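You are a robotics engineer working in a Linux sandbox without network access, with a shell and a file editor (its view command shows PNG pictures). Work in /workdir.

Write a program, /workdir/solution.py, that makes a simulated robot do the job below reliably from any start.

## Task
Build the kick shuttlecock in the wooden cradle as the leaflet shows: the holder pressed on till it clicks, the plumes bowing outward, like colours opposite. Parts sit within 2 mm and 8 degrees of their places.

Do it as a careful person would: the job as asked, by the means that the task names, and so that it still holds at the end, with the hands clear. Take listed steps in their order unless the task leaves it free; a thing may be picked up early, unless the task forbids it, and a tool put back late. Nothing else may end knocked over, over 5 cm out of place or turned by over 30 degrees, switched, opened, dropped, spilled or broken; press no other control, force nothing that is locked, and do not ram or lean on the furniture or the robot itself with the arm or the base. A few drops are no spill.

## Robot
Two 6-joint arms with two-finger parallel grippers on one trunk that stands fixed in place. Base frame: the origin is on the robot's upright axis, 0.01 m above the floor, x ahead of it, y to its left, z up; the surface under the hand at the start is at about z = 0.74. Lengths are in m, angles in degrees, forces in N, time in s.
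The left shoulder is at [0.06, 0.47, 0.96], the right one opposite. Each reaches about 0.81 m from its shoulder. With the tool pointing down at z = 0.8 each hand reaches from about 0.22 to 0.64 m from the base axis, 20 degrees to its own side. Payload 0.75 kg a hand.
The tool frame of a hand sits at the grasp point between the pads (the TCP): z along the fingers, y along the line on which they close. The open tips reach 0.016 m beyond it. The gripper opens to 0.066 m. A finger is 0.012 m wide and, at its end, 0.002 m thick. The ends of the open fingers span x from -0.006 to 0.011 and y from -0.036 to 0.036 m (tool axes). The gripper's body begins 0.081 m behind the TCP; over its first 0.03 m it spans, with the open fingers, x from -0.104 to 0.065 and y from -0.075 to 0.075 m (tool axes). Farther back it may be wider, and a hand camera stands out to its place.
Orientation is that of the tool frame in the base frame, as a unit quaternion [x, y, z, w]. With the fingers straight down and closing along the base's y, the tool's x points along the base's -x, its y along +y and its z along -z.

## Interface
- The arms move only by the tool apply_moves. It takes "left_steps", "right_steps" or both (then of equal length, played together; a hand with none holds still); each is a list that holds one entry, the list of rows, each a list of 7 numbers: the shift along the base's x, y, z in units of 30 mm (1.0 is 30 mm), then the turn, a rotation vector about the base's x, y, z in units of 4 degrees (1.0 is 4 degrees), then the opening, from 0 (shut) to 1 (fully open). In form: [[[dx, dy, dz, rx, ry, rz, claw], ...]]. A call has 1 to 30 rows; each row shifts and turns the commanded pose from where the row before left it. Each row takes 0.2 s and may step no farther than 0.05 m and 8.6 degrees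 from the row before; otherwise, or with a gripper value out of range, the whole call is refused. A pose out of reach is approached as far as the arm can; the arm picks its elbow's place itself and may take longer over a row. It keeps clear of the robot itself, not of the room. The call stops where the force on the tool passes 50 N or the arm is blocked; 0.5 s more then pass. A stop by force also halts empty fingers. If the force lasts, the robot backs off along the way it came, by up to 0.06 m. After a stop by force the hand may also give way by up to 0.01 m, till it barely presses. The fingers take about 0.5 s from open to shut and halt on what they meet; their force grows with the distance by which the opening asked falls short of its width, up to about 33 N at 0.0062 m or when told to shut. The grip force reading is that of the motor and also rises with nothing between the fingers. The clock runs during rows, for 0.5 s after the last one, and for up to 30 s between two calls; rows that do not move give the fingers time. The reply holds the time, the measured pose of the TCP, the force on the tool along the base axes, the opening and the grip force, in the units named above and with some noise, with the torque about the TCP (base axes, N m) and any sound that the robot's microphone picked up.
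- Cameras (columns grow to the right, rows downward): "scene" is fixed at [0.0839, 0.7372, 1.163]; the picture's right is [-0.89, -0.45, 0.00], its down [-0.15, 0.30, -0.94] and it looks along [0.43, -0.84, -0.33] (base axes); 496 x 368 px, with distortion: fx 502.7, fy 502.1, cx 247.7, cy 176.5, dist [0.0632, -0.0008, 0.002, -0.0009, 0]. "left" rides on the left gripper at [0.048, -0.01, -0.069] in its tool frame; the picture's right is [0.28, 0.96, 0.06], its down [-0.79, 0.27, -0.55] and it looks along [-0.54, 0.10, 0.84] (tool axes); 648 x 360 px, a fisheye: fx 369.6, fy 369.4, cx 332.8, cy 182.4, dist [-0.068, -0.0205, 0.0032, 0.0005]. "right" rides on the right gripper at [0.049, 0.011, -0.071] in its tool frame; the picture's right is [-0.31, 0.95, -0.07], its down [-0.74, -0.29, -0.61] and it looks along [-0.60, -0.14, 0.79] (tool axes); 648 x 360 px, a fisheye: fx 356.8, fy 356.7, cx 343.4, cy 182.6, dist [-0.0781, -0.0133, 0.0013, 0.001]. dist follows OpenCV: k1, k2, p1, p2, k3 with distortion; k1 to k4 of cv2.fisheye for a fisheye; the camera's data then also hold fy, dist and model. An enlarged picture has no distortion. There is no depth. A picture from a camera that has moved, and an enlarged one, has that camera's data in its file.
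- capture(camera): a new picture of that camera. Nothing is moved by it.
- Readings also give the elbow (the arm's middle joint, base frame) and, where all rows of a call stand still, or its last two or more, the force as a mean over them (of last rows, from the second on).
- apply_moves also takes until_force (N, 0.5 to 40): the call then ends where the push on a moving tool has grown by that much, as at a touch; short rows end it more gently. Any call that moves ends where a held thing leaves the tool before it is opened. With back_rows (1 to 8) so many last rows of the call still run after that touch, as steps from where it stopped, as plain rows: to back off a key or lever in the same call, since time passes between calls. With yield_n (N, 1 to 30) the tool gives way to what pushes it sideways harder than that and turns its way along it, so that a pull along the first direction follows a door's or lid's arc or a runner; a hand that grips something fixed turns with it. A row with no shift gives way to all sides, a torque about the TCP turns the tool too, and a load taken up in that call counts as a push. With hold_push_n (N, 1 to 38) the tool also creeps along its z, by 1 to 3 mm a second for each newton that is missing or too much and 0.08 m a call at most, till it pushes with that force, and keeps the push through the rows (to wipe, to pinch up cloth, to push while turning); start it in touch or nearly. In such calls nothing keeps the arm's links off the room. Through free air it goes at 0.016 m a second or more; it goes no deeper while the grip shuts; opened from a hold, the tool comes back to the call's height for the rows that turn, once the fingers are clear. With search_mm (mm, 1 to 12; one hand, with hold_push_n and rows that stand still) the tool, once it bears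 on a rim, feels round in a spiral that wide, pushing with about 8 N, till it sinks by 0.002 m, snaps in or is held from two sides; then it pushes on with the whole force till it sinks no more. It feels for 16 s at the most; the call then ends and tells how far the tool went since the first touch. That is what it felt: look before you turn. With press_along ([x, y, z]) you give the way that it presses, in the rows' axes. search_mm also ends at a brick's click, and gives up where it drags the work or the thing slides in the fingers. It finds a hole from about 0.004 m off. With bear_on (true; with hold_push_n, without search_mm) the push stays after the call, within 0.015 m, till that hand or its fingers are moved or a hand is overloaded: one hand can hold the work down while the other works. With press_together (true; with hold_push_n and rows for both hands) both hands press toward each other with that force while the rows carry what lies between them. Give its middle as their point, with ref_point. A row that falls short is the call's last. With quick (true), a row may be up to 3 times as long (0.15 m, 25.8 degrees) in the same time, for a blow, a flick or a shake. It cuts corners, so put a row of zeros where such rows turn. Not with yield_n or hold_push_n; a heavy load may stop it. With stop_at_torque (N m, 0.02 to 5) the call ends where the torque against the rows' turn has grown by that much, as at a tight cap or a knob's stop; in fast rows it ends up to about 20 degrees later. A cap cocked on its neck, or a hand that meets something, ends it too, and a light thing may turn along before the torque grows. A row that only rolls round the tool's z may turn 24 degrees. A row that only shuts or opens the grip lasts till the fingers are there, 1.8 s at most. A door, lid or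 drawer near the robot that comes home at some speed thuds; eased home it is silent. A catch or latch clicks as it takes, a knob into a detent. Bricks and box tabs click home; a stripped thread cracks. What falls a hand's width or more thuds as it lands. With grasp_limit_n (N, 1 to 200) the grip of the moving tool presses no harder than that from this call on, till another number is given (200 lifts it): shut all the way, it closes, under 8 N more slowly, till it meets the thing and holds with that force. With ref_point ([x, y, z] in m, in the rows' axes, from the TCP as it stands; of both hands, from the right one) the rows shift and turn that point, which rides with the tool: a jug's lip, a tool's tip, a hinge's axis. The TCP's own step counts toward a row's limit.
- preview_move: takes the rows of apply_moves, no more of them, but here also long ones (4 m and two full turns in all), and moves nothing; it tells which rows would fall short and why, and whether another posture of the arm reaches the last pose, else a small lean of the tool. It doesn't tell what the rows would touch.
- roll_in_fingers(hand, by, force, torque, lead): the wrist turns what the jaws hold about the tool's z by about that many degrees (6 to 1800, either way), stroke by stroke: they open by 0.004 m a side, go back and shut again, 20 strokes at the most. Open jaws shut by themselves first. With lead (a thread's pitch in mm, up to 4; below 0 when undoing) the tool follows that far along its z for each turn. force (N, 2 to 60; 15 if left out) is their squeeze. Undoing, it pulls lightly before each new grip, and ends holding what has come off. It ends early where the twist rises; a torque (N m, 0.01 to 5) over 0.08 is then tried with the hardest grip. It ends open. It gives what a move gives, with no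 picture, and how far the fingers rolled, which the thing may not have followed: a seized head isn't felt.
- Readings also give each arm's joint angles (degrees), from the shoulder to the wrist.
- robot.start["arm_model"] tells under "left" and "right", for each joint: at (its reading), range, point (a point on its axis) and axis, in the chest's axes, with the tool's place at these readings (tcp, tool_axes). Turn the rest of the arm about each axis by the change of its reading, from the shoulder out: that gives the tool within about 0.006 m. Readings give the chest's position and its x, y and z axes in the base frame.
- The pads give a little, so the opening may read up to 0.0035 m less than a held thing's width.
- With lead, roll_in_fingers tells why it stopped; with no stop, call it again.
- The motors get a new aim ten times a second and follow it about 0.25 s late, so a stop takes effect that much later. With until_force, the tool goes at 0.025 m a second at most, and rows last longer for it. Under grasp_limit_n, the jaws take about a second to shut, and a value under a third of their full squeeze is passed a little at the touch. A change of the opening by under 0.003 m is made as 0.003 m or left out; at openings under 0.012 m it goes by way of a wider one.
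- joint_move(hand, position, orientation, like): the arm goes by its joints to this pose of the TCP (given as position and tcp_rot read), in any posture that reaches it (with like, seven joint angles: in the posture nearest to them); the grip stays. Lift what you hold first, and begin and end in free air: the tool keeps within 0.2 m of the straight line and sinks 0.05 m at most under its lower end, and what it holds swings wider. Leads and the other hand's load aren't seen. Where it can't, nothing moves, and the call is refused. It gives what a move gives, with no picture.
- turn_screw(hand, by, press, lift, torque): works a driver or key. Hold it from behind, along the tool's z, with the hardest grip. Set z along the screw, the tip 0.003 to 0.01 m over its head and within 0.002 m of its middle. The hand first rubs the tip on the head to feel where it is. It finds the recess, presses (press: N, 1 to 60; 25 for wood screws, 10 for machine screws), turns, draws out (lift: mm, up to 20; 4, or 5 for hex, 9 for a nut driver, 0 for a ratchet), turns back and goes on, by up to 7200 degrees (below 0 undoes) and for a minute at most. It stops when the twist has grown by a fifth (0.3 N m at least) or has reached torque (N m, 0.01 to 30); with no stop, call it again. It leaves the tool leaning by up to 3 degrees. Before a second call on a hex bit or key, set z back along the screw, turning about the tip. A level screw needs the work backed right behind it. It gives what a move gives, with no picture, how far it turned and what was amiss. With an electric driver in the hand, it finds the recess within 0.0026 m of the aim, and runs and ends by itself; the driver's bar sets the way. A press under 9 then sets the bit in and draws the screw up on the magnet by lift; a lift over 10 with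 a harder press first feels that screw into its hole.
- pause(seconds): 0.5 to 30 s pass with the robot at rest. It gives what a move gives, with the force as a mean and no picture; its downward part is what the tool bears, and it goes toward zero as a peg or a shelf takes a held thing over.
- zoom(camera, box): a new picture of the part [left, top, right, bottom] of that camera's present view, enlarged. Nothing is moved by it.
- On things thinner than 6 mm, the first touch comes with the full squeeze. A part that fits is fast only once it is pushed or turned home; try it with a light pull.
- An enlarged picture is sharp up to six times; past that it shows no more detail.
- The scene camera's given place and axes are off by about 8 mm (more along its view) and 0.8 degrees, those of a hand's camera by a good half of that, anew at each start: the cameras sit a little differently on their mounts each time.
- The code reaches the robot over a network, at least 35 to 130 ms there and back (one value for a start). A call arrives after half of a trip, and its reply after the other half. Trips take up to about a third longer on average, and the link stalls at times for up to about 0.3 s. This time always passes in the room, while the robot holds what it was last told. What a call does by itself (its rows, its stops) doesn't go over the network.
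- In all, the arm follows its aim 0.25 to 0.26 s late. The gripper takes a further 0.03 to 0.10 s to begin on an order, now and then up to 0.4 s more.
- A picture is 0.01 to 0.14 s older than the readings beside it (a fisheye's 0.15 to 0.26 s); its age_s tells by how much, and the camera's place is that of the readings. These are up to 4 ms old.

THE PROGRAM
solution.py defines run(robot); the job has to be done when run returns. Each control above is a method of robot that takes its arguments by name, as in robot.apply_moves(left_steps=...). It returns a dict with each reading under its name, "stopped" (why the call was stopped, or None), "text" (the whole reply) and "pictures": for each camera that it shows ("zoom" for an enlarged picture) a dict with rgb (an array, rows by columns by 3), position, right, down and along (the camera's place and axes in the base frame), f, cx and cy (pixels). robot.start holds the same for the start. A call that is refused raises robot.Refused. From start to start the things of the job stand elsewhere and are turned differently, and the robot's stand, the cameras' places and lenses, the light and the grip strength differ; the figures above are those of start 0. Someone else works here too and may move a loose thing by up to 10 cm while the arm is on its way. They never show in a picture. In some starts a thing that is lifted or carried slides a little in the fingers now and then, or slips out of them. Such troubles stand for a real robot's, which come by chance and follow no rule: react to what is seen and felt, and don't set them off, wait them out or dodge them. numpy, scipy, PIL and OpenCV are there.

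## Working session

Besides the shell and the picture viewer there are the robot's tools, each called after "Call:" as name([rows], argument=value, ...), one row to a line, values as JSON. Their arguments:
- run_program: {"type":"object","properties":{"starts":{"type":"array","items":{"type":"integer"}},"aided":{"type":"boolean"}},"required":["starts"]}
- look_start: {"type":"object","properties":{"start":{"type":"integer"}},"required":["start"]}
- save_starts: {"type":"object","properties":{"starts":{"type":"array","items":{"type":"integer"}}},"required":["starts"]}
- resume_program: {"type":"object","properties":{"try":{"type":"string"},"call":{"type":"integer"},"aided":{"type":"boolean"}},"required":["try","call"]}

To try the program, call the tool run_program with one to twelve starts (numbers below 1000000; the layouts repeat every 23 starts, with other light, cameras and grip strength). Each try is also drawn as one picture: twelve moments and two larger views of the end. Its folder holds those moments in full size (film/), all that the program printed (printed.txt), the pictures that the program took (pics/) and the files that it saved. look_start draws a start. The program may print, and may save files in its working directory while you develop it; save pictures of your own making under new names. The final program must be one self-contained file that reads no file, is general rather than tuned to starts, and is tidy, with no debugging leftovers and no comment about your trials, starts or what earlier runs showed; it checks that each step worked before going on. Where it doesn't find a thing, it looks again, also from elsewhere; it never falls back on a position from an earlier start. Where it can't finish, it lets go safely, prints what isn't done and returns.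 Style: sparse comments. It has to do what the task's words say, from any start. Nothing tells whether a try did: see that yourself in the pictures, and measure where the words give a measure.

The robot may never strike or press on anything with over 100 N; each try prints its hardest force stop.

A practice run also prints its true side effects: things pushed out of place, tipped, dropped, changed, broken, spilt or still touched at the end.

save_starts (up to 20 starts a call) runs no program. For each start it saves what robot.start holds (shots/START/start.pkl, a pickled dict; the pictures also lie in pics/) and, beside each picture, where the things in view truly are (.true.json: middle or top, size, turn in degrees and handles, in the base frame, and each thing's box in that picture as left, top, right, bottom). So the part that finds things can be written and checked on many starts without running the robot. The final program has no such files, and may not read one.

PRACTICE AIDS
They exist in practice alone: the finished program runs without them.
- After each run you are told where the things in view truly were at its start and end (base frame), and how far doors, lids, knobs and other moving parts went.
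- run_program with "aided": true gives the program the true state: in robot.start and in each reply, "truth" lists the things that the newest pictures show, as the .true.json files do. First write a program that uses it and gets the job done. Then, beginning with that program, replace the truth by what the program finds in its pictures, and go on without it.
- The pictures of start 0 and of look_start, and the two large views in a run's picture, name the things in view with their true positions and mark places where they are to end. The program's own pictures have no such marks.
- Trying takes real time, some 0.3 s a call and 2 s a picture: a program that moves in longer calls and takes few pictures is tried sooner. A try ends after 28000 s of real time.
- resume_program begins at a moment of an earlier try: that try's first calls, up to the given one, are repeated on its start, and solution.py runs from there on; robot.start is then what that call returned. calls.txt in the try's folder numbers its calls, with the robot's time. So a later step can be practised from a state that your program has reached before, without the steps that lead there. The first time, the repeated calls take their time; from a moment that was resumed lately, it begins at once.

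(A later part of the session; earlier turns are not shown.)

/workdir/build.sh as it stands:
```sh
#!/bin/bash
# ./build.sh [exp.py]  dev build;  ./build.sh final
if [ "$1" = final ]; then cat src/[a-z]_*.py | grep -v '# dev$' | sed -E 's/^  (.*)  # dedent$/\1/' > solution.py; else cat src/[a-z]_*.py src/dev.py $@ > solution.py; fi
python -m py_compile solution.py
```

```bash
cd /workdir && cat src/c_shape.py src/d_fit.py
```

```text
# ---------------------------------------------------------------- shapes (sizes in mm)

class Shape:
    """Convex pieces, each (colour, corners), and the rims of holes, each (colour, corners, face's z)."""

    def __init__(self, pieces, holes=(), spacing=1.0, round=False):
        edges, planes, self.round = [], [], round
        for number, (colour, corners) in enumerate(pieces):
            hull = ConvexHull(corners)
            planes.append(hull.equations[np.unique(hull.equations.round(4), axis=0, return_index=True)[1]])
            for face, k in zip(*np.nonzero(hull.neighbors > np.arange(hull.nsimplex)[:, None])):
                n, m = hull.equations[[face, hull.neighbors[face, k]], :3]
                if n @ m < 0.9999:
                    edges.append((*hull.points[np.delete(hull.simplices[face], k)], n, m, n + m, colour, number))
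        for colour, rim, z in holes:
            for a, b in zip(rim, np.roll(rim, 1, axis=0)):
                edges.append((a, b, z * UP, z * UP, rim.mean(0) - (a + b) / 2, colour, -1))
        a, b, n, m, out, colour, owner = map(np.array, zip(*edges))
        count = np.ceil(norm(b - a) / spacing).astype(int)
        i = np.repeat(np.arange(len(a)), count)
        share = np.concatenate([(np.arange(c) + 0.5) / c for c in count])
        self.points = (a[i] + share[:, None] * (b - a)[i]) * MM
        self.steps = ((b - a) / count[:, None])[i] * MM
        self.normals, self.out, self.colour, self.owner = np.array([n[i], m[i]]), unit(out[i]), colour[i], owner[i]
        self.planes = np.concatenate(planes) * [1, 1, 1, MM]
        self.paint = np.array([colour for colour, _ in pieces])
        self.first = np.cumsum([0] + [len(p) for p in planes[:-1]])
        self.middle = (self.points.min(0) + self.points.max(0)) / 2
        self.radius = norm(self.points - self.middle).max()
        self.pieces, self.spacing = [corners * MM for _, corners in pieces], spacing * MM

    @cached_property
    def skin(self):
        """Points all over the surface."""
        cell = self.spacing + MM
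        inner = np.transpose(grid(*map(np.arange, self.points.max(0), self.points.min(0), [-cell] * 3)))
        inner = inner[np.abs(self.gaps(inner).min(1) + cell / 2) < 0.51 * cell]
        return np.r_[thinned(self.points, cell), inner]

    def heights(self, points):
        return points @ self.planes[:, :3].T + self.planes[:, 3]

    def gaps(self, points):
        """For each point and piece, about how far outside it lies."""
        return np.maximum.reduceat(self.heights(points), self.first, axis=-1)

    def crossed(self, points, eye, grow):
        """For each point and piece, whether the line to the eye runs through the piece."""
        start = self.heights(points) - grow
        rise = self.heights(eye) - grow - start
        at = -start / np.where(np.abs(rise) < 1e-12, 1e-12, rise)
        enter = np.maximum.reduceat(np.where(rise <= -1e-12, at, 0), self.first, axis=-1)
        leave = np.minimum.reduceat(np.where(rise <= -1e-12, 1, at), self.first, axis=-1)
        return np.maximum(enter, 0) < np.minimum(leave, 1)


def circle(r, z, x=0, y=0, sides=40):
    angle = (np.arange(sides) + 0.5) * 2 * np.pi / sides
    return np.c_[x + r * np.cos(angle), y + r * np.sin(angle), np.full(sides, z)]


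def square(width, z, x=0, y=0):
    return circle(width / np.sqrt(2), z, x, y, 4)


def lathe(*profile):
    return np.concatenate([circle(r, z) for r, z in profile])


def box(xs, ys, zs):
    return np.transpose(grid(xs, ys, zs)).astype(float)


def spine(z):
    """How far the plume bows out along its x at this height."""
    return np.interp(z, [20, 30, 40, 50, 58, 70, 85, 100, 114.6, 126.2], [0, 0.25, 1.2, 2.7, 4.4, 8.5, 14.6, 22.4, 31.8, 43])


def plume_shape(colour):
    shaft = [circle(1.78 - 0.0135 * z, z, spine(z), 0, 12) for z in (20, 30, 40, 50, 58, 70, 85)]
    vane = [[(spine(z) + x, y, z) for x, y in ((-0.3, 0), (0.3, 0), (0, -half), (0, half))]
            for z, half in ((57.5, 1.8), (70, 7.6), (85, 13), (100, 13), (114.6, 12.5), (126.2, 6.8))]
    return Shape([('white', np.r_[square(2.4, 0), square(4.2, 2), square(4.2, 20)])]
                 + [('white', np.r_[a, b]) for a, b in zip(shaft, shaft[1:])]
                 + [(colour, np.r_[a, b]) for a, b in zip(vane, vane[1:])])


def disc_shape(colour, radius, height):
    return Shape([(colour, lathe((radius, 0), (radius, height)))],
                 [(colour, circle(4, height), 1), (colour, circle(4, 0), -1)], round=True)


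@lru_cache(64)
def hand_shape(gap, stroke=0):
    """A hand in its tool frame; with a stroke, all the room that its fingers take as they shut by so much."""
    levels = [(15.2, (-1.5, 8.6), (-0.15, 1.35)), (-27.5, (-17.6, 17), (4.35, 21.5)),
              (-42, (-24, 29), (5.8, 25)), (-52, (-27, 27), (6.8, 26)), (-79, (-19, 19), (7, 26))]
    levels = [box(xs, np.array([gap - stroke, gap]) / MM / 2 + ys, [z]) for z, xs, ys in levels]
    fingers = [np.r_[a, b] * [1, side, 1] for side in (1, -1) for a, b in zip(levels, levels[1:])]
    body = [box((-25, 25), (-76, 76), (-101, -77)), box((-42, 32), (-32, 32), (-200, -101)),
            box((20, 65), (-26, 26), (-93, -74)),
            np.r_[box([-42], (-22, 22), (-134, -86)), box([-104], (-22, 22), (-136, -96)), box([-118], (-22, 22), [-123])]]
    return Shape([('black', corners) for corners in fingers + body], spacing=6)


FINGER_PIECES = 8
PINCH = np.array([3.5, 0, 12]) * MM
FLOOR, PIN_TOP = 12, 25.5
SOCKETS = turn('z', np.arange(4) * np.pi / 2) @ pose(p=(5.85, 0, 25.9))
FOOT = Shape([('black', lathe((19, 0), (19, 8), (18, 9))), ('black', lathe((3.5, 9), (3.5, 24.5), (2.5, PIN_TOP)))], round=True)
HOLDER = Shape([('blue', lathe((11.94, 0), (11.94, 25.9)))],
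               [('blue', apply(T, square(4.9, 0)), 1) for T in SOCKETS] + [('blue', circle(3.8, 0), -1)])
CRADLE = Shape([('wood', np.r_[square(89.3, 0), square(89.3, 11), square(87.3, 12)]), ('steel', lathe((25.8, 12), (25.8, 15)))]
               + [('steel', np.r_[circle(6, 12, x, y, 16), circle(4.5, 15.4, x, y, 16)]) for x, y, _ in square(71.4, 0)],
               [('steel', circle(19.55, 15), 1)])


# ---------------------------------------------------------------- fitting shapes to pictures

# So many neighbouring points of an outline share their error.
ALIKE = 8
# Ranges of hue, saturation and value, with the leaflet's paper as white.
COLOURS = {
    'pink': ((320, 352), (0.38, 2), (0.3, 9)),
    'green': ((92, 146), (0.3, 2), (0.2, 9)),
    'red': ((351, 369), (0.55, 2), (0.3, 9)),
    'yellow': ((44, 58), (0.57, 2), (0.45, 9)),
    'blue': ((214, 246), (0.42, 2), (0.12, 9)),
    'black': (None, (-1, 0.3), (-1, 0.36)),
    'white': (None, (-1, 0.17), (0.5, 9)),
    'steel': (None, (-1, 0.19), (0.45, 9)),
    'wood': ((28, 46), (0.28, 0.7), (0.2, 9)),
}


def likeness(colour, rgb, shade=0.0):
    """How well pixels go with a colour; shade is what they count if only shadow or glare explains them."""
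    h, s, v = np.moveaxis(cv2.cvtColor(np.float32(rgb), cv2.COLOR_RGB2HSV), -1, 0)
    hue, saturation, value = COLOURS[colour]

    def within(x, limits, soft):
        return np.clip(1 + np.minimum(x - limits[0], limits[1] - x) / soft, 0, 1)

    lit, shaded = within(v, value, 0.1), within(2.5 * v, value, 0.15)
    like = np.maximum(within(s, saturation, 0.13) * lit, shade * within(s, saturation, 0.28) * np.maximum(lit, shaded))
    if hue:
        middle = (hue[0] + hue[1]) / 2
        like *= within(middle + wrap(h - middle, 360), hue, 4 + (hue[1] - hue[0]) / 5)
    return like


class Body:
    """A shape at a pose T, given in the base frame or, while it is held, in that hand's tool frame."""
    squash = match = seen = 0.0

    def __init__(self, shape, T=None, scale=1.0, hand=None):
        self.shape, self.T, self.scale, self.hand = shape, T, scale, hand

    @property
    def pivot(self):
        """The point at which the body is pinched or stands, else its middle."""
        return apply(inv(self.T), PINCH) if self.hand else self.shape.middle * self.scale * (self.T[2, 2] < 0.9)

    @property
    def merit(self):
        return self.match * self.seen / (self.seen + 30)

    def belied(self, least):
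        """Whether the last fit speaks against this pose, which it cannot if it saw little of the body."""
        return self.match < least * self.seen / (self.seen + 30)

    def pose_in(self, view):
        return view.tools[self.hand] @ self.T if self.hand else self.T

    def local(self, view, points):
        return apply(inv(self.pose_in(view)), points) / self.scale

    def shows(self, colour, point):
        gaps = self.shape.gaps(apply(inv(self.T), point) / self.scale)
        return np.any((gaps < 4 * MM) & (self.shape.paint == colour))


class Outline:
    """The edges of a body that one view shows, with the picture's likeliest edges near each."""

    def __init__(self, body, view, others, reach):
        self.body, self.view, self.squash = body, view, body.squash if body.hand else 0
        shape, T, eye = body.shape, body.pose_in(view), view.T[:3, 3]
        own_eye = body.local(view, eye)
        facing = dot(shape.normals, unit(own_eye - shape.points))
        rim = (facing[0] * facing[1] < 0) | ((shape.owner < 0) & (facing[0] > 0.15))
        crease = (facing.min(0) > 0.1) & (dot(*shape.normals) < 0.5)
        i = np.flatnonzero(rim | crease)
        world = apply(T, body.scale * shape.points[i])
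        uv = view.project(world)
        seen = np.all((uv > 4) & (uv < view.size - 5), axis=1)
        i, world = i[seen], world[seen]
        lifted = shape.points[i] + (shape.owner[i] < 0)[:, None] * shape.normals[0, i] * 0.1 * MM
        hidden = shape.crossed(lifted, own_eye, 0.03 * MM) & (shape.owner[i, None] != np.arange(len(shape.first)))
        hidden = hidden.any(1) | view.behind_hands(world)
        for other in others:
            if other is not body:
                hidden |= other.shape.crossed(other.local(view, world), other.local(view, eye), -0.1 * MM).any(1)
        self.i, world = i[~hidden], world[~hidden]
        self.rim = rim[self.i]
        if not len(world):
            return
        self.uv = view.project(world)
        along = view.project(world + shape.steps[self.i] @ T[:3, :3].T) - self.uv
        outward = view.project(world + MM * shape.out[self.i] @ T[:3, :3].T) - self.uv
        self.normal = unit(along[:, ::-1] * [1, -1])
        self.normal *= np.where(dot(self.normal, outward) < 0, -1, 1)[:, None]
        breadth = np.clip(3 * facing[:, self.i].max(0) + 5 * (1 + dot(*shape.normals[:, self.i])), 0, 1)
        self.weight = np.minimum(norm(along) / 4, 1) * np.where(self.rim, 1, 0.5) * breadth ** 2
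        self.distance = norm(world - eye).mean()
        self.zoom = view.f / self.distance
        self.find_edges(max((reach + self.squash) * self.zoom, 3))

    def find_edges(self, span):
        step = max(span / 20, 1)
        n = int(span / step) + 4
        line = np.float32(self.uv[:, None] + (step * np.arange(-n, n + 1))[:, None] * self.normal[:, None])
        rgb = cv2.remap(self.view.image, line, None, cv2.INTER_LINEAR, borderMode=cv2.BORDER_REPLICATE)
        colours, like = self.body.shape.colour[self.i], np.zeros(rgb.shape[:2])
        for colour in set(colours):
            like[colours == colour] = likeness(colour, rgb[colours == colour], 0.5)

        def at(array, shift):
            return array[:, 3 + shift:2 * n - 2 + shift]

        before, here, after = (norm(at(rgb, k + 1) - at(rgb, k - 1)) for k in (-1, 0, 1))
        contrast = norm(at(rgb, 2) - at(rgb, -2)) / (0.1 + norm(at(rgb, 0)))
        inside, outside = np.maximum(at(like, -1), at(like, -2)), np.minimum(at(like, 2), at(like, 3))
        score = inside * (1 - 0.6 * outside) * np.clip((contrast - 0.03) / 0.2, 0, 1)
        score *= (here >= before) & (here > after)
        place = step * (np.arange(3 - n, n - 2) + (after - before) / np.maximum(2 * (2 * here - before - after), 1e-6))
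        best = np.argsort(-score, axis=1)[:, :4]
        self.score = np.take_along_axis(score, best, 1)
        self.place = np.take_along_axis(place, best, 1) * (self.score > 0)

    def variance(self, width):
        return ((width + self.squash) * self.zoom) ** 2 + 0.8 ** 2

    def pull(self, width):
        """Per edge point: where it is, how far off the picture's edge lies in pixels, and the trust in that."""
        world = apply(self.body.pose_in(self.view), self.body.scale * self.body.shape.points[self.i])
        miss = self.place - dot(self.view.project(world) - self.uv, self.normal)[:, None]
        trust = self.score * np.exp(-0.5 * miss ** 2 / self.variance(width))
        total = trust.sum(1)
        return world, dot(trust, miss) / (total + 1e-9), total / (total + 0.1) * self.weight


def fit(doubts, views, reach, others=(), wobble=0.4 * MM):
    """Moves bodies onto their edges in the views and notes how much of each is seen, and what share of that matches.

    doubts gives for each body the spread of its shift, its turn about its pivot and its scale; each view may be off by wobble.
    """
    bodies = list(doubts)
    first, pivots = [(b.T, b.scale) for b in bodies], {b: pose(p=b.pivot) for b in bodies}
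    for view in views:
        view.shift = np.zeros(3)
    n, spread = 7 * len(bodies), np.r_[np.ravel([doubts[b] for b in bodies]), np.repeat(wobble * np.ones(len(views)), 3)]
    while True:
        outlines = [Outline(b, v, {*bodies, *others}, reach) for b in bodies for v in views]
        outlines = [o for o in outlines if len(o.i) > 3]
        for width in reach * np.geomspace(0.6, 0.15, 7):
            off = [np.r_[between(T @ pivots[b], b.T @ pivots[b]), b.scale - scale] for b, (T, scale) in zip(bodies, first)]
            H, g = np.diag(spread ** -2), -np.concatenate(off + [v.shift for v in views]) / spread ** 2
            for o in outlines:
                world, miss, trust = o.pull(width)
                T, camera = o.body.pose_in(o.view), o.view.T
                local = apply(inv(camera), world)
                slope = np.c_[o.normal, -dot(o.normal, local[:, :2]) / local[:, 2]] * o.view.f / local[:, 2:]
                carrier = T[:3, :3] @ o.body.T[:3, :3].T
                slope, lever = slope @ camera[:3, :3].T @ carrier, (world - T[:3, 3]) @ carrier
                turning = np.cross(lever - o.body.T[:3, :3] @ pivots[o.body][:3, 3], slope)
                J = np.c_[slope, turning, dot(slope, lever) / o.body.scale, -slope @ carrier.T]
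                k = np.r_[7 * bodies.index(o.body) + np.arange(7), n + 3 * views.index(o.view) + np.arange(3)]
                trust = trust / o.variance(width) / ALIKE
                H[np.ix_(k, k)] += J.T @ (J * trust[:, None])
                g[k] += J.T @ (trust * miss)
            change = np.linalg.solve(H, g)
            for body, step in zip(bodies, change[:n].reshape(-1, 7)):
                body.T, body.scale = nudged(body.T @ pivots[body], step[:6]) @ inv(pivots[body]), body.scale + step[6]
            for view, step in zip(views, change[n:].reshape(-1, 3)):
                view.shift = view.shift + step
        if reach < 0.9 * MM:
            break
        reach = max(reach / 2, 0.8 * MM)
    fit.outlines, fit.cov = outlines, inv(H)  # dev
    for body, (T, _) in zip(bodies, first):
        if body.shape.round:
            body.T = body.T @ turn('z', between(inv(T) @ body.T, pose())[5])
        body.match, body.seen = match([o for o in outlines if o.body is body])


def match(outlines):
    """The matching share of some outlines, as a geometric mean over their colours, and their length."""
    if not outlines:
        return 0.0, 0.0
    colour = np.concatenate([o.body.shape.colour[o.i] for o in outlines])
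    trust = np.concatenate([o.pull(0.2 * MM)[2] * o.rim for o in outlines])
    weight = np.concatenate([o.weight * o.rim for o in outlines])
    good, length = np.transpose([(trust[colour == c].sum(), weight[colour == c].sum()) for c in set(colour)])
    return float(np.exp(np.average(np.log((good + 1) / (length + 5)), weights=np.clip(length, 1, 60)))), float(length.sum())
```

```bash
cd /workdir && cat src/e_find.py
```

```text
# ---------------------------------------------------------------- finding the parts

def doubt(shift, turn):
    return np.r_[shift * np.full(3, MM), turn * np.full(3, DEG), 1e-5]


FIXED, FIRM, NEAR, HELD = doubt(0.01, 0.01), doubt(0.5, 1), doubt(1.5, 1.5), doubt(2, 6)
SEATED, LEVEL, LOOSE = doubt((0.7, 0.7, 2), 3), doubt(10, (0.3, 0.3, 20)), doubt(10, 20)
ANY_SIZE = np.r_[np.zeros(6), 0.05]
FAINT, FAIR, GOOD, SURE = 0.28, 0.4, 0.55, 0.68
STROKE = 0.01
AREA = np.array([(0.2, -0.5), (0.76, 0.5)])


def freedom(T):
    return LEVEL if abs(T[2, 2]) > 0.9999 else LOOSE


def sample(image, uv):
    flat = np.float32(uv).reshape(-1, 2)
    rows = np.resize(flat, (len(flat) // 4096 + 1, min(len(flat), 4096), 2))
    return np.float32(cv2.remap(image, rows, None, cv2.INTER_LINEAR)).ravel()[:len(flat)].reshape(uv.shape[:-1])


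@lru_cache(24)
def colour_map(view, colour):
    like = likeness(colour, view.image)
    if colour == 'white':
        pale = view.image.min(-1)
        ridge = cv2.morphologyEx(pale, cv2.MORPH_TOPHAT, np.ones((int(0.02 * view.f) * 2 + 1,) * 2))
        like *= np.clip(5 * ridge / (pale + 0.01) - 0.4, 0, 1)
    return np.uint8(255 * like)


@lru_cache(64)
def blurred_map(view, colour, blur):
    return cv2.GaussianBlur(colour_map(view, colour), (0, 0), blur * view.f) * view.clear


def evidence(views, colour, points, blur=0.002):
    """How much the views agree that these points of the room have this colour."""
    total = count = 0
    for view in views:
        uv = view.project(points)
        total, count = total + sample(blurred_map(view, colour, blur), uv), count + sample(view.clear, uv)
    return total / 255 / np.maximum(count + 0.3, 2.5)


def showing(views, point, most=8):
    good = [v for v in views if sample(v.clear, v.project([point]))[0] > 0.5]
    return sorted(good, key=lambda v: norm(v.T[:3, 3] - point))[:most]


class Part(Body):
    """A body that is looked for by a ring of its colour and pinched across its width at one of the heights in grips.

    It enters its seat at the height entry, is let go at the height rest and then comes to one of its outcomes.
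    """
    width, grips, skews, squeeze = 0, (), (0,), 200
    level, entry, rest, lean = 0, 0, 0, 8
    lookalikes, seat, aims = (), None, ()

    def __init__(self, name, shape, colour, ring_height, ring_radii):
        super().__init__(shape)
        self.name, self.colour = name, colour
        self.mark, self.radii = ring_height * MM * UP, np.array(ring_radii) * MM

    @property
    def mm(self):
        return MM * self.scale

    @property
    def opening(self):
        return round(self.width * self.mm + STROKE, 3)

    def axis_at(self, height):
        return pose(p=height * self.mm * UP)

    def awkwardness(self, height, yaw, lean):
        return np.minimum(0.6 * lean ** 2, 1.5)

    def settled(self, yaw):
        """The yaw to which a pinch at this yaw turns the part."""
        return yaw

    def pinched(self):
        """Where shutting fingers bring the part in their frame."""
        axis = self.axis_at(self.pivot[2] / self.mm)
        A = self.T @ axis
        along = unit(A[:3, 2] * [1, 0, 1])
        R = rot(unit(np.cross(A[:3, 2], along)) * np.arcsin(abs(A[1, 2]))) @ A[:3, :3]
        yaw = angle_about(along, R[:, 1], np.eye(3)[1])
        return pose(R, A[:3, 3] * [1, 0, 1]) @ turn('z', yaw - self.settled(yaw)) @ inv(axis)

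    def slips(self, count):
        """Poses in the hand that the part may have slipped to, the likelier ones first."""
        spread = np.sqrt(np.arange(count) / 40) * np.c_[[20 * DEG, 35 * DEG, 6 * MM]]
        swing, roll, slide = np.random.default_rng(0).normal(0, spread)
        axis = self.axis_at(self.pivot[2] / self.mm)
        rolled = self.T @ axis @ turn('z', roll * (not self.shape.round)) @ pose(p=np.outer(slide, UP)) @ inv(axis)
        return pose(p=PINCH) @ turn('y', swing) @ pose(p=-PINCH) @ rolled

    def fills(self, gap):
        """Whether the part can be between fingers that have shut this far."""
        return gap > self.width * self.mm / 4

    def upright(self, T):
        return T

    def outcomes(self):
        return [pose()]

    def marked_at(self, R, place):
        return pose(R, place - R @ self.mark * self.scale)

    def patterns(self, x, y):
        r, (inner, outer) = np.hypot(x, y), self.radii * self.scale
        yield (r >= inner) & (r <= outer), (r < inner - 4 * MM) | (abs(r - outer - 8 * MM) < 4 * MM)

    def spots(self, views, floor):
        """The places in the work area whose colours look most like this part's."""
        (low, high), cell = np.c_[AREA, (floor, floor + 0.06)], np.array([2.5, 2.5, 4]) * MM
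        points = np.stack(np.meshgrid(*map(np.arange, low, high, cell), indexing='ij'), axis=-1)
        colour = np.stack([evidence(views, self.colour, layer) for layer in np.moveaxis(points, 2, 0)], axis=-1)
        score = reduce(np.maximum, (cv2.filter2D(colour, -1, on / on.sum() - off / off.sum())
                                    for on, off in self.patterns(*np.mgrid[-16:17, -16:17] * cell[0])))
        peaks = (score == ndimage.maximum_filter(score, (7, 7, 5))) & (score > 0.12)
        return points[peaks][np.argsort(-score[peaks] * self.promise(views, points[peaks]))]

    def promise(self, views, places):
        return 1

    def guesses(self, views, place, floor, fallen):
        yield pose(p=np.r_[place[:2], floor + 4 * MM])
        for turns in [(0, 0)] + [(yaw, tilt) for yaw in range(0, 360, 40) for tilt in (40, 90, 135)] * fallen:
            yield self.marked_at(Rotation.from_euler('ZY', turns, degrees=True).as_matrix(), place)

    def search(self, views, floor, others, hints, count, first):
        """Bodies like this one, at the hinted poses or elsewhere above the floor, the best match first."""
        found, tried = [], 0

        def attempt(T, turns=self.lookalikes):
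            body = Body(self.shape, T, self.scale)
            fit({body: freedom(T) + first * ANY_SIZE}, showing(views, apply(T, self.mark)), 5 * MM, others)
            mark = apply(body.T, self.mark * body.scale)
            sunk = self.shape.round and apply(body.T, body.scale * self.shape.points)[:, 2].min() < floor
            rivals = [b for b in found if b.shows(self.colour, mark)]
            taken = any(b.shows(self.colour, mark) for b in others if b.shape is not CRADLE or body.match < SURE)
            if not (sunk or taken or any(b.merit > body.merit for b in rivals)):
                found[:] = [b for b in found if b not in rivals] + [body]
            for vector in turns if body.match > FAIR else ():
                attempt(self.marked_at(body.T[:3, :3] @ rot(np.radians(vector)), mark), ())

        def sure():
            return [b for b in found if b.match > SURE]

        for T in hints:
            attempt(T)
        for place in self.spots(views, floor) if len(sure()) < count else ():
            near = showing(views, place)
            if len(near) > 1 and not any(b.shows(self.colour, place) for b in sure() + others):
                tried += 1
                for T in self.guesses(near, place, floor, not first):
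                    attempt(T)
            if len(sure()) >= count or tried == 10:
                break
        log(self.name, np.sort([b.match for b in found])[::-1])  # dev
        return sorted([b for b in found if b.match > FAIR], key=lambda b: -b.match)


class Cradle(Part):
    lookalikes = (0, 0, 30), (0, 0, 60)

    def __init__(self):
        super().__init__('cradle', CRADLE, 'steel', 15, (20, 26))


class Foot(Part):
    width, grips, squeeze, squash = 7, (18.5,), 2, 0.8 * MM
    entry, rest, lean = 3, 4.5, 3.5

    def __init__(self):
        super().__init__('rubber foot', FOOT, 'black', 7, (0, 17))


class Disc(Part):
    squeeze = 10

    def __init__(self, name, colour, radius, height, level):
        super().__init__(name, disc_shape(colour, radius, height), colour, height, (4, radius - 0.7))
        self.width, self.grips, self.level = 2 * radius, (height / 2,), level
        self.entry, self.rest = PIN_TOP - level, PIN_TOP - level + 1.5

    def upright(self, T):
        return T if T[2, 2] > 0 else T @ pose(p=self.mark * self.scale) @ turn('x', np.pi)

    def outcomes(self):
        """In its seat, cocked on the pin's tip or slipped off beside it."""
        stuck = [pose(rot([0, tilt * DEG, 0]), np.array([out, 0, height - self.level]) * self.mm)
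                 for out, height, tilt in ((-1, 21.6, 30), (1, 21.6, 60), (22, 6, 25))]
        return [pose()] + [turn('z', yaw * DEG) @ T for T in stuck for yaw in range(0, 360, 30)]


class Holder(Part):
    width, grips, level = 23.9, (17,), 17
    entry, lookalikes = PIN_TOP - level, ((0, 0, 30), (0, 0, 60), (180, 0, 0))

    def __init__(self):
        super().__init__('feather holder', HOLDER, 'blue', 14, (0, 11))


class Plume(Part):
    """Pinched by its plug, its shaft or the faces of its vane."""
    width, grips, skews = 2.8, (11, 29, 44, 52, 93, 107, 120), (0, 15, -15, 30, -30, 45, -45)
    entry = 14

    def __init__(self, vane):
        super().__init__(vane + ' plume', plume_shape(vane), 'white', 25, (0, 0))
        self.vane = vane

    @property
    def sockets(self):
        return pose(SOCKETS[:, :3, :3], (SOCKETS[:, :3, 3] - self.entry * UP) * self.mm)

    def axis_at(self, height):
        slope = np.arctan((spine(height + 4) - spine(height - 4)) / 8)
        return pose(rot([0, slope, 0]), np.array([spine(height), 0, height]) * self.mm)

    def awkwardness(self, height, yaw, lean):
        on_shaft = abs(height - 29) / 100 + (height > 50) + np.exp((abs(np.cos(lean)) - 0.75) / 0.1) + 2.5 * (yaw - self.settled(yaw)) ** 2
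        on_vane = height / 80 + 11 * np.cos(yaw) ** 2
        return np.where(height < 58, on_shaft, on_vane)

    def settled(self, yaw):
        return yaw - wrap(yaw, np.pi / 2)

    def fills(self, gap):
        return super().fills(gap) or self.pivot[2] > 55 * self.mm

    def outcomes(self):
        return pose(rot(np.radians([(0, 4, 0), (3, 4, 0), (-3, 4, 0), (0, 0, 0)])))

    def patterns(self, x, y):
        for angle in np.arange(0, 180, 10) * DEG:
            along, across = abs(x * np.cos(angle) + y * np.sin(angle)), abs(y * np.cos(angle) - x * np.sin(angle))
            yield (along < 22 * MM) & (across < 1.3 * MM), (along < 22 * MM) & (abs(across - 6 * MM) < 2 * MM)

    def promise(self, views, places):
        """How much of the vane's colour lies at the right distance from each place."""
        round_it = np.concatenate([circle(r, z, sides=120) for r in (65, 80) for z in range(-16, 21, 4)]) * MM
        return np.clip([evidence(views, self.vane, place + round_it).max() for place in places], 0.02, 0.4)

    def guesses(self, views, place, floor, fallen):
        """The pose that puts shaft and vane on their colours, by a random search."""
        rng = np.random.default_rng(0)
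        shaft = np.array([(spine(z), 0, z) for z in (2, 8, 15, 25, 35, 45, 54, 62)]) * MM * self.scale
        vane = np.array([(spine(z), y, z) for z, w in ((72, 4), (88, 9), (108, 9), (120, 4)) for y in (-w, w)])
        vane = vane * MM * self.scale
        R = Rotation.from_euler('ZYZ', rng.uniform((0, 50, 0), (360, 120, 360), (20000, 3)), degrees=True).as_matrix()
        places = place + rng.normal(0, MM, (20000, 3)) + R[:, :, 2] * rng.normal(0, 8 * MM, (20000, 1))
        for blur in np.repeat([0.008, 0.005, 0.002], 3):
            T = self.marked_at(R, places)
            score = np.sqrt(evidence(views, 'white', apply(T, shaft), blur)).mean(1) ** 3
            score *= 0.02 + np.sqrt(evidence(views, self.vane, apply(T, vane), blur)).mean(1)
            best = np.repeat(np.argsort(-score)[:100], 20)
            R = R[best] @ rot(rng.normal(0, [5 * blur, 5 * blur, 50 * blur], (2000, 3)))
            places = places[best] + rng.normal(0, 0.15 * blur, (2000, 3)) + R[:, :, 2] * rng.normal(0, 2 * MM, (2000, 1))
        return T[best[:1]]
```

```bash
cd /workdir && ./build.sh && rm -rf old/src_051 && cp -r src old/src_051; df -h /workdir | tail -1; free -m
```

```text
/dev/vda        252G   24G   58G  30% /
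               total        used        free      shared  buff/cache   available
Mem:            3984         403        3428          13         446        3581
Swap:              0           0           0
```

Call:
run_program(starts=[79,82,233,66,67,68,57,46,73,51])

```text
start 79: the program ran to its end; ended at 1318 s after 687 calls; force stops 0; side effects: none; picture: runs/051_start79/film.png
truly, at the start (base frame, m): rubber foot middle [0.322, 0.13, 0.766], turned -163.0 degrees; steel washer middle [0.515, 0.136, 0.772], turned -93.0 degrees; red disc middle [0.443, 0.122, 0.772], turned 104.0 degrees; yellow disc middle [0.587, 0.15, 0.772], turned 108.0 degrees; pink plume middle [0.31, 0.006, 0.757], turned -163.0 degrees; green plume middle [0.576, -0.026, 0.757], turned 96.0 degrees; pink plume middle [0.511, -0.173, 0.757], turned -100.0 degrees; green plume middle [0.536, 0.003, 0.758], turned 97.0 degrees; feather holder middle [0.404, -0.044, 0.766], turned -122.0 degrees; tension disc middle [0.501, 0.229, 0.773], turned 99.0 degrees; peg board middle [0.521, 0.136, 0.765], turned -79.0 degrees; tension disc middle [0.49, 0.295, 0.773], turned 99.0 degrees; feather block middle [0.546, -0.109, 0.764], turned -81.0 degrees; tension buffer middle [0.573, 0.241, 0.767], turned 99.0 degrees; brass pillar middle [0.562, 0.307, 0.776], turned 99.0 degrees; parts board middle [0.572, 0.275, 0.766], turned -81.0 degrees
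truly, at the end (base frame, m): rubber foot middle [0.477, 0.002, 0.778], turned 125.0 degrees; steel washer middle [0.477, 0.003, 0.776], turned -59.0 degrees; red disc middle [0.477, 0.003, 0.779], turned 151.0 degrees; yellow disc middle [0.478, 0.003, 0.781], turned 108.0 degrees; pink plume middle [0.468, 0.032, 0.858], turned 105.0 degrees; green plume middle [0.508, 0.009, 0.858], turned 15.0 degrees; pink plume middle [0.487, -0.029, 0.857], turned -75.0 degrees; green plume middle [0.446, -0.007, 0.857], turned -165.0 degrees; feather holder middle [0.477, 0.002, 0.796], turned -75.0 degrees; tension disc middle [0.49, 0.295, 0.773], turned 99.0 degrees; brass pillar middle [0.562, 0.307, 0.776], turned 99.0 degrees; tension disc middle [0.501, 0.229, 0.773], turned 99.0 degrees; folded red t-shirt middle [0.667, -0.364, 0.783], turned -76.0 degrees; parts board middle [0.572, 0.275, 0.766], turned -81.0 degrees
The shuttlecock is built.

start 82: the program ran to its end; ended at 1703 s after 805 calls; force stops 0; side effects: none; picture: runs/051_start82/film.png
truly, at the start (base frame, m): rubber foot middle [0.648, 0.093, 0.761], turned 148.0 degrees; steel washer middle [0.493, 0.182, 0.767], turned -63.0 degrees; red disc middle [0.424, 0.171, 0.767], turned -73.0 degrees; yellow disc middle [0.562, 0.193, 0.767], turned -95.0 degrees; pink plume middle [0.323, -0.094, 0.753], turned 165.0 degrees; green plume middle [0.492, -0.117, 0.753], turned 60.0 degrees; pink plume middle [0.394, 0.048, 0.763], turned -82.0 degrees; green plume middle [0.55, 0.038, 0.761], turned 39.0 degrees; feather holder middle [0.289, 0.122, 0.761], turned 97.0 degrees; peg board middle [0.499, 0.183, 0.76], turned -81.0 degrees; tension disc middle [0.531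, 0.291, 0.769], turned 99.0 degrees; tension disc middle [0.521, 0.356, 0.769], turned 99.0 degrees; feather block middle [0.488, -0.076, 0.759], turned -89.0 degrees; tension buffer middle [0.602, 0.302, 0.762], turned 99.0 degrees; brass pillar middle [0.592, 0.367, 0.772], turned 99.0 degrees; parts board middle [0.602, 0.335, 0.761], turned -81.0 degrees
truly, at the end (base frame, m): rubber foot middle [0.476, 0.038, 0.772], turned 178.0 degrees; steel washer middle [0.477, 0.038, 0.77], turned -2.0 degrees; red disc middle [0.476, 0.038, 0.773], turned -73.0 degrees; yellow disc middle [0.476, 0.038, 0.775], turned -108.0 degrees; pink plume middle [0.474, 0.008, 0.848], turned -87.0 degrees; green plume middle [0.446, 0.037, 0.848], turned -177.0 degrees; pink plume middle [0.478, 0.069, 0.848], turned 93.0 degrees; green plume middle [0.506, 0.044, 0.848], turned 2.0 degrees; feather holder middle [0.476, 0.038, 0.789], turned -177.0 degrees; tension disc middle [0.521, 0.356, 0.769], turned 99.0 degrees; folded red t-shirt middle [0.584, -0.359, 0.779], turned -88.0 degrees; brass pillar middle [0.592, 0.367, 0.772], turned 99.0 degrees; tension disc middle [0.531, 0.291, 0.769], turned 99.0 degrees; folded red t-shirt middle [0.587, -0.355, 0.758], turned -90.0 degrees; parts board middle [0.602, 0.335, 0.761], turned -81.0 degrees; tension buffer middle [0.602, 0.302, 0.762], turned 99.0 degrees
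Trouble: the red disc is not in its place
The shuttlecock is built.

start 233: the program ran to its end; ended at 2158 s after 1003 calls; force stops 0; side effects: none; picture: runs/051_start233/film.png
truly, at the start (base frame, m): rubber foot middle [0.605, 0.056, 0.771], turned 151.0 degrees; steel washer middle [0.525, 0.198, 0.777], turned 40.0 degrees; red disc middle [0.584, 0.155, 0.778], turned -127.0 degrees; yellow disc middle [0.467, 0.243, 0.778], turned 36.0 degrees; pink plume middle [0.409, -0.059, 0.763], turned 67.0 degrees; green plume middle [0.656, -0.04, 0.763], turned -11.0 degrees; pink plume middle [0.307, 0.043, 0.763], turned 81.0 degrees; green plume middle [0.531, 0.031, 0.771], turned 43.0 degrees; feather holder middle [0.314, -0.025, 0.771], turned -96.0 degrees; feather block middle [0.477, -0.024, 0.769], turned -103.0 degrees; peg board middle [0.53, 0.195, 0.77], turned -127.0 degrees; folded red t-shirt middle [0.502, -0.322, 0.789], turned -102.0 degrees; folded red t-shirt middle [0.506, -0.318, 0.768], turned -105.0 degrees; tension disc middle [0.597, 0.294, 0.777], turned 60.0 degrees
truly, at the end (base frame, m): rubber foot middle [0.493, 0.091, 0.783], turned -131.0 degrees; steel washer middle [0.493, 0.091, 0.781], turned 2.0 degrees; red disc middle [0.493, 0.091, 0.784], turned -172.0 degrees; yellow disc middle [0.493, 0.091, 0.787], turned -37.0 degrees; pink plume middle [0.482, 0.061, 0.863], turned -102.0 degrees; green plume middle [0.462, 0.098, 0.863], turned 167.0 degrees; pink plume middle [0.499, 0.122, 0.863], turned 77.0 degrees; green plume middle [0.523, 0.08, 0.863], turned -12.0 degrees; feather holder middle [0.493, 0.091, 0.801], turned -103.0 degrees; folded red t-shirt middle [0.502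, -0.322, 0.789], turned -102.0 degrees; folded red t-shirt middle [0.506, -0.318, 0.768], turned -105.0 degrees; tension disc middle [0.627, 0.347, 0.777], turned 60.0 degrees; tension disc middle [0.597, 0.294, 0.777], turned 60.0 degrees
Trouble: the green plume is not where it was expected
Trouble: the red disc is not in its place
Trouble: no hand can take the green plume to its place
The shuttlecock is built.

start 66: the program ran to its end; ended at 1636 s after 819 calls; force stops 0; side effects: none; picture: runs/051_start66/film.png
truly, at the start (base frame, m): rubber foot middle [0.398, -0.155, 0.772], turned -47.0 degrees; steel washer middle [0.432, -0.074, 0.778], turned 73.0 degrees; red disc middle [0.364, -0.066, 0.778], turned -104.0 degrees; yellow disc middle [0.5, -0.083, 0.778], turned -91.0 degrees; pink plume middle [0.462, -0.341, 0.764], turned 68.0 degrees; green plume middle [0.56, -0.193, 0.775], turned 58.0 degrees; pink plume middle [0.508, -0.145, 0.769], turned -55.0 degrees; green plume middle [0.649, -0.281, 0.764], turned -49.0 degrees; feather holder middle [0.519, -0.012, 0.772], turned 176.0 degrees; peg board middle [0.437, -0.075, 0.771], turned -97.0 degrees; feather block middle [0.49, -0.293, 0.77], turned -101.0 degrees; tension disc middle [0.667, 0.055, 0.779], turned 128.0 degrees; tension disc middle [0.704, 0.008, 0.779], turned 128.0 degrees; brass pillar middle [0.719, 0.096, 0.783], turned 128.0 degrees; parts board middle [0.741, 0.075, 0.772], turned -52.0 degrees; tension buffer middle [0.756, 0.049, 0.773], turned 128.0 degrees
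truly, at the end (base frame, m): rubber foot middle [0.503, -0.178, 0.784], turned -104.0 degrees; steel washer middle [0.503, -0.178, 0.782], turned 14.0 degrees; red disc middle [0.503, -0.178, 0.784], turned -106.0 degrees; yellow disc middle [0.503, -0.178, 0.787], turned -93.0 degrees; pink plume middle [0.511, -0.149, 0.858], turned 81.0 degrees; green plume middle [0.532, -0.184, 0.858], turned -10.0 degrees; pink plume middle [0.499, -0.208, 0.858], turned -100.0 degrees; green plume middle [0.473, -0.173, 0.858], turned 170.0 degrees; feather holder middle [0.503, -0.178, 0.8], turned 80.0 degrees; folded red t-shirt middle [0.527, -0.59, 0.791], turned -100.0 degrees; folded red t-shirt middle [0.531, -0.586, 0.77], turned -102.0 degrees; feather block middle [0.49, -0.293, 0.77], turned -101.0 degrees
Trouble: the green plume is not where it was expected
The shuttlecock is built.

start 67: the program ran to its end; ended at 2539 s after 1028 calls; force stops 0; side effects: none; picture: runs/051_start67/film.png
truly, at the start (base frame, m): rubber foot middle [0.428, 0.012, 0.771], turned 42.0 degrees; steel washer middle [0.473, -0.09, 0.777], turned 84.0 degrees; red disc middle [0.402, -0.098, 0.777], turned -71.0 degrees; yellow disc middle [0.543, -0.081, 0.777], turned -92.0 degrees; pink plume middle [0.56, -0.263, 0.775], turned 26.0 degrees; green plume middle [0.641, -0.308, 0.763], turned 65.0 degrees; pink plume middle [0.411, -0.183, 0.763], turned -63.0 degrees; green plume middle [0.665, -0.186, 0.763], turned 37.0 degrees; feather holder middle [0.251, -0.309, 0.771], turned -41.0 degrees; feather block middle [0.412, -0.345, 0.769], turned 82.0 degrees; peg board middle [0.479, -0.088, 0.77], turned -83.0 degrees; tension disc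 middle [0.56, 0.033, 0.779], turned 66.0 degrees; tension disc middle [0.588, 0.094, 0.779], turned 66.0 degrees; folded red t-shirt middle [0.501, -0.625, 0.789], turned -99.0 degrees; tension buffer middle [0.628, 0.002, 0.773], turned 66.0 degrees; folded red t-shirt middle [0.505, -0.621, 0.768], turned -101.0 degrees
truly, at the end (base frame, m): rubber foot middle [0.472, -0.213, 0.783], turned 27.0 degrees; steel washer middle [0.472, -0.213, 0.781], turned 84.0 degrees; red disc middle [0.471, -0.213, 0.783], turned -107.0 degrees; yellow disc middle [0.472, -0.213, 0.786], turned -32.0 degrees; pink plume middle [0.56, -0.263, 0.775], turned 26.0 degrees; green plume middle [0.641, -0.308, 0.763], turned 65.0 degrees; pink plume middle [0.411, -0.183, 0.763], turned -63.0 degrees; green plume middle [0.665, -0.186, 0.763], turned 37.0 degrees; feather holder middle [-0.055, 0.171, 0.058], turned 46.0 degrees; tension disc middle [0.56, 0.033, 0.779], turned 66.0 degrees; tension disc middle [0.589, 0.095, 0.779], turned 65.0 degrees; peg board middle [0.48, -0.088, 0.77], turned -83.0 degrees; tension buffer middle [0.628, 0.002, 0.773], turned 66.0 degrees; brass pillar middle [0.655, 0.064, 0.782], turned 66.0 degrees; parts board middle [0.646, 0.031, 0.772], turned -114.0 degrees; thread guide middle [0.7, -0.03, 0.799], turned 66.0 degrees
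Trouble: the feather holder is not where it was expected
Trouble: the feather holder is not where it was expected
Trouble: the feather holder is not where it was expected
Trouble: the feather holder does not go in
Trouble: the feather holder does not go in
Trouble: the feather holder does not go in
Trouble: the feather holder is not where it was expected
Trouble: the feather holder is not where it was expected
Trouble: the feather holder is not where it was expected
Trouble: the left arm was stopped: stopped in row 5 (left hand): the arm was blocked (hand on the other arm); the commanded pose is now the measured one
Trouble: the left arm was stopped: stopped in row 6 (left hand): the arm was blocked (hand on the other arm); the commanded pose is now the measured one
Trouble: the left arm was stopped: stopped in row 6 (left hand): the arm was blocked (hand on the other arm); the commanded pose is now the measured one
Trouble: the left arm was stopped: stopped in row 6 (left hand): the arm was blocked (hand on the other arm); the commanded pose is now the measured one
Trouble: the left arm was stopped: stopped in row 6 (left hand): the arm was blocked (hand on the other arm); the commanded pose is now the measured one
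Not done: the hands are not clear.
Not done: feather holder, pink plume, pink plume, green plume, green plume

start 68: the program ran to its end; ended at 1322 s after 670 calls; force stops 0; side effects: none; picture: runs/051_start68/film.png
truly, at the start (base frame, m): 
truly, at the end (base frame, m): 
Trouble: the pink plume is not where it was expected
The shuttlecock is built.

start 57: the program ran to its end; ended at 1425 s after 776 calls; force stops 0; side effects: none; picture: runs/051_start57/film.png
truly, at the start (base frame, m): rubber foot middle [0.653, 0.178, 0.765], turned 92.0 degrees; steel washer middle [0.486, 0.217, 0.771], turned -78.0 degrees; red disc middle [0.413, 0.225, 0.771], turned 79.0 degrees; yellow disc middle [0.559, 0.207, 0.771], turned -94.0 degrees; pink plume middle [0.317, 0.054, 0.756], turned -43.0 degrees; green plume middle [0.5, -0.018, 0.787], turned -58.0 degrees; pink plume middle [0.369, 0.082, 0.756], turned 138.0 degrees; green plume middle [0.61, 0.099, 0.756], turned 111.0 degrees; feather holder middle [0.303, 0.16, 0.764], turned -175.0 degrees; feather block middle [0.543, -0.035, 0.782], turned -75.0 degrees; peg board middle [0.492, 0.216, 0.763], turned -97.0 degrees; tension disc middle [0.561, 0.382, 0.772], turned 134.0 degrees; tension disc middle [0.607, 0.333, 0.772], turned 134.0 degrees; brass pillar middle [0.614, 0.432, 0.775], turned 134.0 degrees; folded red t-shirt middle [0.693, -0.259, 0.782], turned -77.0 degrees; folded red t-shirt middle [0.695, -0.254, 0.761], turned -80.0 degrees
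truly, at the end (base frame, m): rubber foot middle [0.511, 0.112, 0.777], turned 108.0 degrees; steel washer middle [0.511, 0.112, 0.775], turned -123.0 degrees; red disc middle [0.512, 0.112, 0.777], turned 140.0 degrees; yellow disc middle [0.512, 0.112, 0.78], turned -93.0 degrees; pink plume middle [0.508, 0.144, 0.856], turned 102.0 degrees; green plume middle [0.542, 0.121, 0.856], turned 12.0 degrees; pink plume middle [0.519, 0.081, 0.856], turned -78.0 degrees; green plume middle [0.481, 0.102, 0.856], turned -168.0 degrees; feather holder middle [0.511, 0.112, 0.794], turned 102.0 degrees; tension disc middle [0.561, 0.382, 0.772], turned 134.0 degrees; brass pillar middle [0.614, 0.432, 0.775], turned 134.0 degrees; tension disc middle [0.607, 0.333, 0.772], turned 134.0 degrees; parts board middle [0.641, 0.412, 0.764], turned -46.0 degrees; brass thumb nut middle [0.673, 0.485, 0.768], turned 134.0 degrees
The shuttlecock is built.

start 46: the program ran to its end; ended at 1288 s after 669 calls; force stops 0; side effects: none; picture: runs/051_start46/film.png
truly, at the start (base frame, m): rubber foot middle [0.358, -0.084, 0.753], turned -109.0 degrees; steel washer middle [0.487, 0.064, 0.758], turned -73.0 degrees; red disc middle [0.418, 0.065, 0.759], turned 81.0 degrees; yellow disc middle [0.556, 0.064, 0.759], turned -72.0 degrees; pink plume middle [0.587, -0.058, 0.743], turned 7.0 degrees; green plume middle [0.415, 0.193, 0.743], turned 29.0 degrees; pink plume middle [0.644, -0.075, 0.745], turned -9.0 degrees; green plume middle [0.669, -0.19, 0.745], turned 128.0 degrees; feather holder middle [0.274, -0.197, 0.753], turned 111.0 degrees; feather block middle [0.504, -0.173, 0.751], turned -110.0 degrees; peg board middle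 [0.492, 0.065, 0.752], turned -90.0 degrees; tension disc middle [0.533, 0.152, 0.76], turned 95.0 degrees; tension disc middle [0.527, 0.216, 0.76], turned 95.0 degrees; tension buffer middle [0.602, 0.159, 0.754], turned 95.0 degrees; brass pillar middle [0.596, 0.222, 0.762], turned 95.0 degrees; parts board middle [0.604, 0.191, 0.753], turned -85.0 degrees
truly, at the end (base frame, m): rubber foot middle [0.468, -0.065, 0.764], turned -139.0 degrees; steel washer middle [0.468, -0.065, 0.762], turned -28.0 degrees; red disc middle [0.468, -0.065, 0.764], turned 96.0 degrees; yellow disc middle [0.468, -0.065, 0.767], turned -74.0 degrees; pink plume middle [0.467, -0.035, 0.839], turned 91.0 degrees; green plume middle [0.498, -0.068, 0.839], turned 1.0 degrees; pink plume middle [0.472, -0.095, 0.839], turned -89.0 degrees; green plume middle [0.438, -0.062, 0.839], turned -179.0 degrees; feather holder middle [0.468, -0.065, 0.781], turned -89.0 degrees; folded red t-shirt middle [0.579, -0.462, 0.771], turned -87.0 degrees; folded red t-shirt middle [0.582, -0.458, 0.75], turned -90.0 degrees; spool seat middle [0.542, 0.631, 0.745], turned 99.0 degrees
The shuttlecock is built.

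start 73: the program ran to its end; ended at 1373 s after 736 calls; force stops 0; side effects: none; picture: runs/051_start73/film.png
truly, at the start (base frame, m): rubber foot middle [0.452, 0.09, 0.767], turned 102.0 degrees; steel washer middle [0.515, -0.004, 0.773], turned 50.0 degrees; red disc middle [0.586, -0.026, 0.774], turned -86.0 degrees; yellow disc middle [0.444, 0.015, 0.774], turned 61.0 degrees; pink plume middle [0.325, -0.008, 0.757], turned -49.0 degrees; green plume middle [0.345, 0.175, 0.757], turned -22.0 degrees; pink plume middle [0.497, -0.021, 0.763], turned 16.0 degrees; green plume middle [0.587, -0.042, 0.763], turned 32.0 degrees; feather holder middle [0.374, 0.054, 0.767], turned 7.0 degrees; feather block middle [0.409, -0.21, 0.784], turned -117.0 degrees; tension disc middle [0.486, 0.195, 0.773], turned 41.0 degrees; tension buffer middle [0.53, 0.143, 0.767], turned 41.0 degrees; thread guide middle [0.578, 0.088, 0.791], turned 41.0 degrees; tension disc middle [0.533, 0.236, 0.773], turned 41.0 degrees; peg board middle [0.521, -0.007, 0.766], turned -106.0 degrees; parts board middle [0.557, 0.16, 0.766], turned -139.0 degrees
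truly, at the end (base frame, m): rubber foot middle [0.408, -0.062, 0.779], turned 38.0 degrees; red disc middle [0.408, -0.062, 0.78], turned -41.0 degrees; yellow disc middle [0.408, -0.062, 0.782], turned 136.0 degrees; pink plume middle [0.404, -0.094, 0.859], turned -104.0 degrees; green plume middle [0.438, -0.073, 0.859], turned -14.0 degrees; pink plume middle [0.415, -0.031, 0.859], turned 76.0 degrees; green plume middle [0.377, -0.054, 0.859], turned 166.0 degrees; feather holder middle [0.408, -0.062, 0.797], turned 76.0 degrees; folded red t-shirt middle [0.411, -0.474, 0.784], turned -103.0 degrees; folded red t-shirt middle [0.415, -0.471, 0.764], turned -105.0 degrees; feather block middle [0.409, -0.21, 0.784], turned -117.0 degrees; tension disc middle [0.53, 0.253, 0.773], turned 43.0 degrees; tension disc middle [0.484, 0.21, 0.773], turned 43.0 degrees
Trouble: row 1 steps farther than a row can; nothing moved
The shuttlecock is built.

start 51: the program ran to its end; ended at 1487 s after 688 calls; force stops 0; side effects: none; picture: runs/051_start51/film.png
truly, at the start (base frame, m): rubber foot middle [0.573, 0.013, 0.762], turned -77.0 degrees; steel washer middle [0.447, 0.185, 0.768], turned -91.0 degrees; red disc middle [0.521, 0.169, 0.768], turned 78.0 degrees; yellow disc middle [0.374, 0.2, 0.768], turned 101.0 degrees; pink plume middle [0.312, 0.006, 0.751], turned -66.0 degrees; green plume middle [0.671, 0.115, 0.751], turned -158.0 degrees; pink plume middle [0.405, 0.019, 0.76], turned -120.0 degrees; green plume middle [0.536, -0.146, 0.753], turned -92.0 degrees; feather holder middle [0.287, -0.105, 0.761], turned -130.0 degrees; feather block middle [0.473, -0.062, 0.759], turned -95.0 degrees; peg board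 middle [0.453, 0.183, 0.76], turned -102.0 degrees; folded red t-shirt middle [0.541, -0.353, 0.779], turned -93.0 degrees; tension disc middle [0.525, 0.304, 0.767], turned 66.0 degrees; folded red t-shirt middle [0.545, -0.35, 0.758], turned -96.0 degrees; tension buffer middle [0.588, 0.276, 0.762], turned 66.0 degrees; tension disc middle [0.551, 0.361, 0.767], turned 66.0 degrees
truly, at the end (base frame, m): rubber foot middle [0.473, 0.053, 0.774], turned -47.0 degrees; steel washer middle [0.473, 0.052, 0.772], turned -63.0 degrees; red disc middle [0.473, 0.052, 0.774], turned 54.0 degrees; yellow disc middle [0.473, 0.052, 0.777], turned -78.0 degrees; pink plume middle [0.47, 0.02, 0.855], turned -95.0 degrees; green plume middle [0.44, 0.055, 0.855], turned 175.0 degrees; pink plume middle [0.477, 0.085, 0.855], turned 85.0 degrees; green plume middle [0.505, 0.046, 0.855], turned -5.0 degrees; feather holder middle [0.473, 0.053, 0.792], turned -95.0 degrees; folded red t-shirt middle [0.541, -0.353, 0.779], turned -93.0 degrees; tension disc middle [0.551, 0.361, 0.767], turned 66.0 degrees; folded red t-shirt middle [0.545, -0.35, 0.758], turned -96.0 degrees; tension disc middle [0.525, 0.304, 0.767], turned 66.0 degrees; brass pillar middle [0.613, 0.333, 0.772], turned 66.0 degrees; tension buffer middle [0.588, 0.276, 0.762], turned 66.0 degrees
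Trouble: the left arm was stopped: stopped in row 27 (left hand): the held thing left the tool; the commanded pose is now the measured one
The shuttlecock is built.
```

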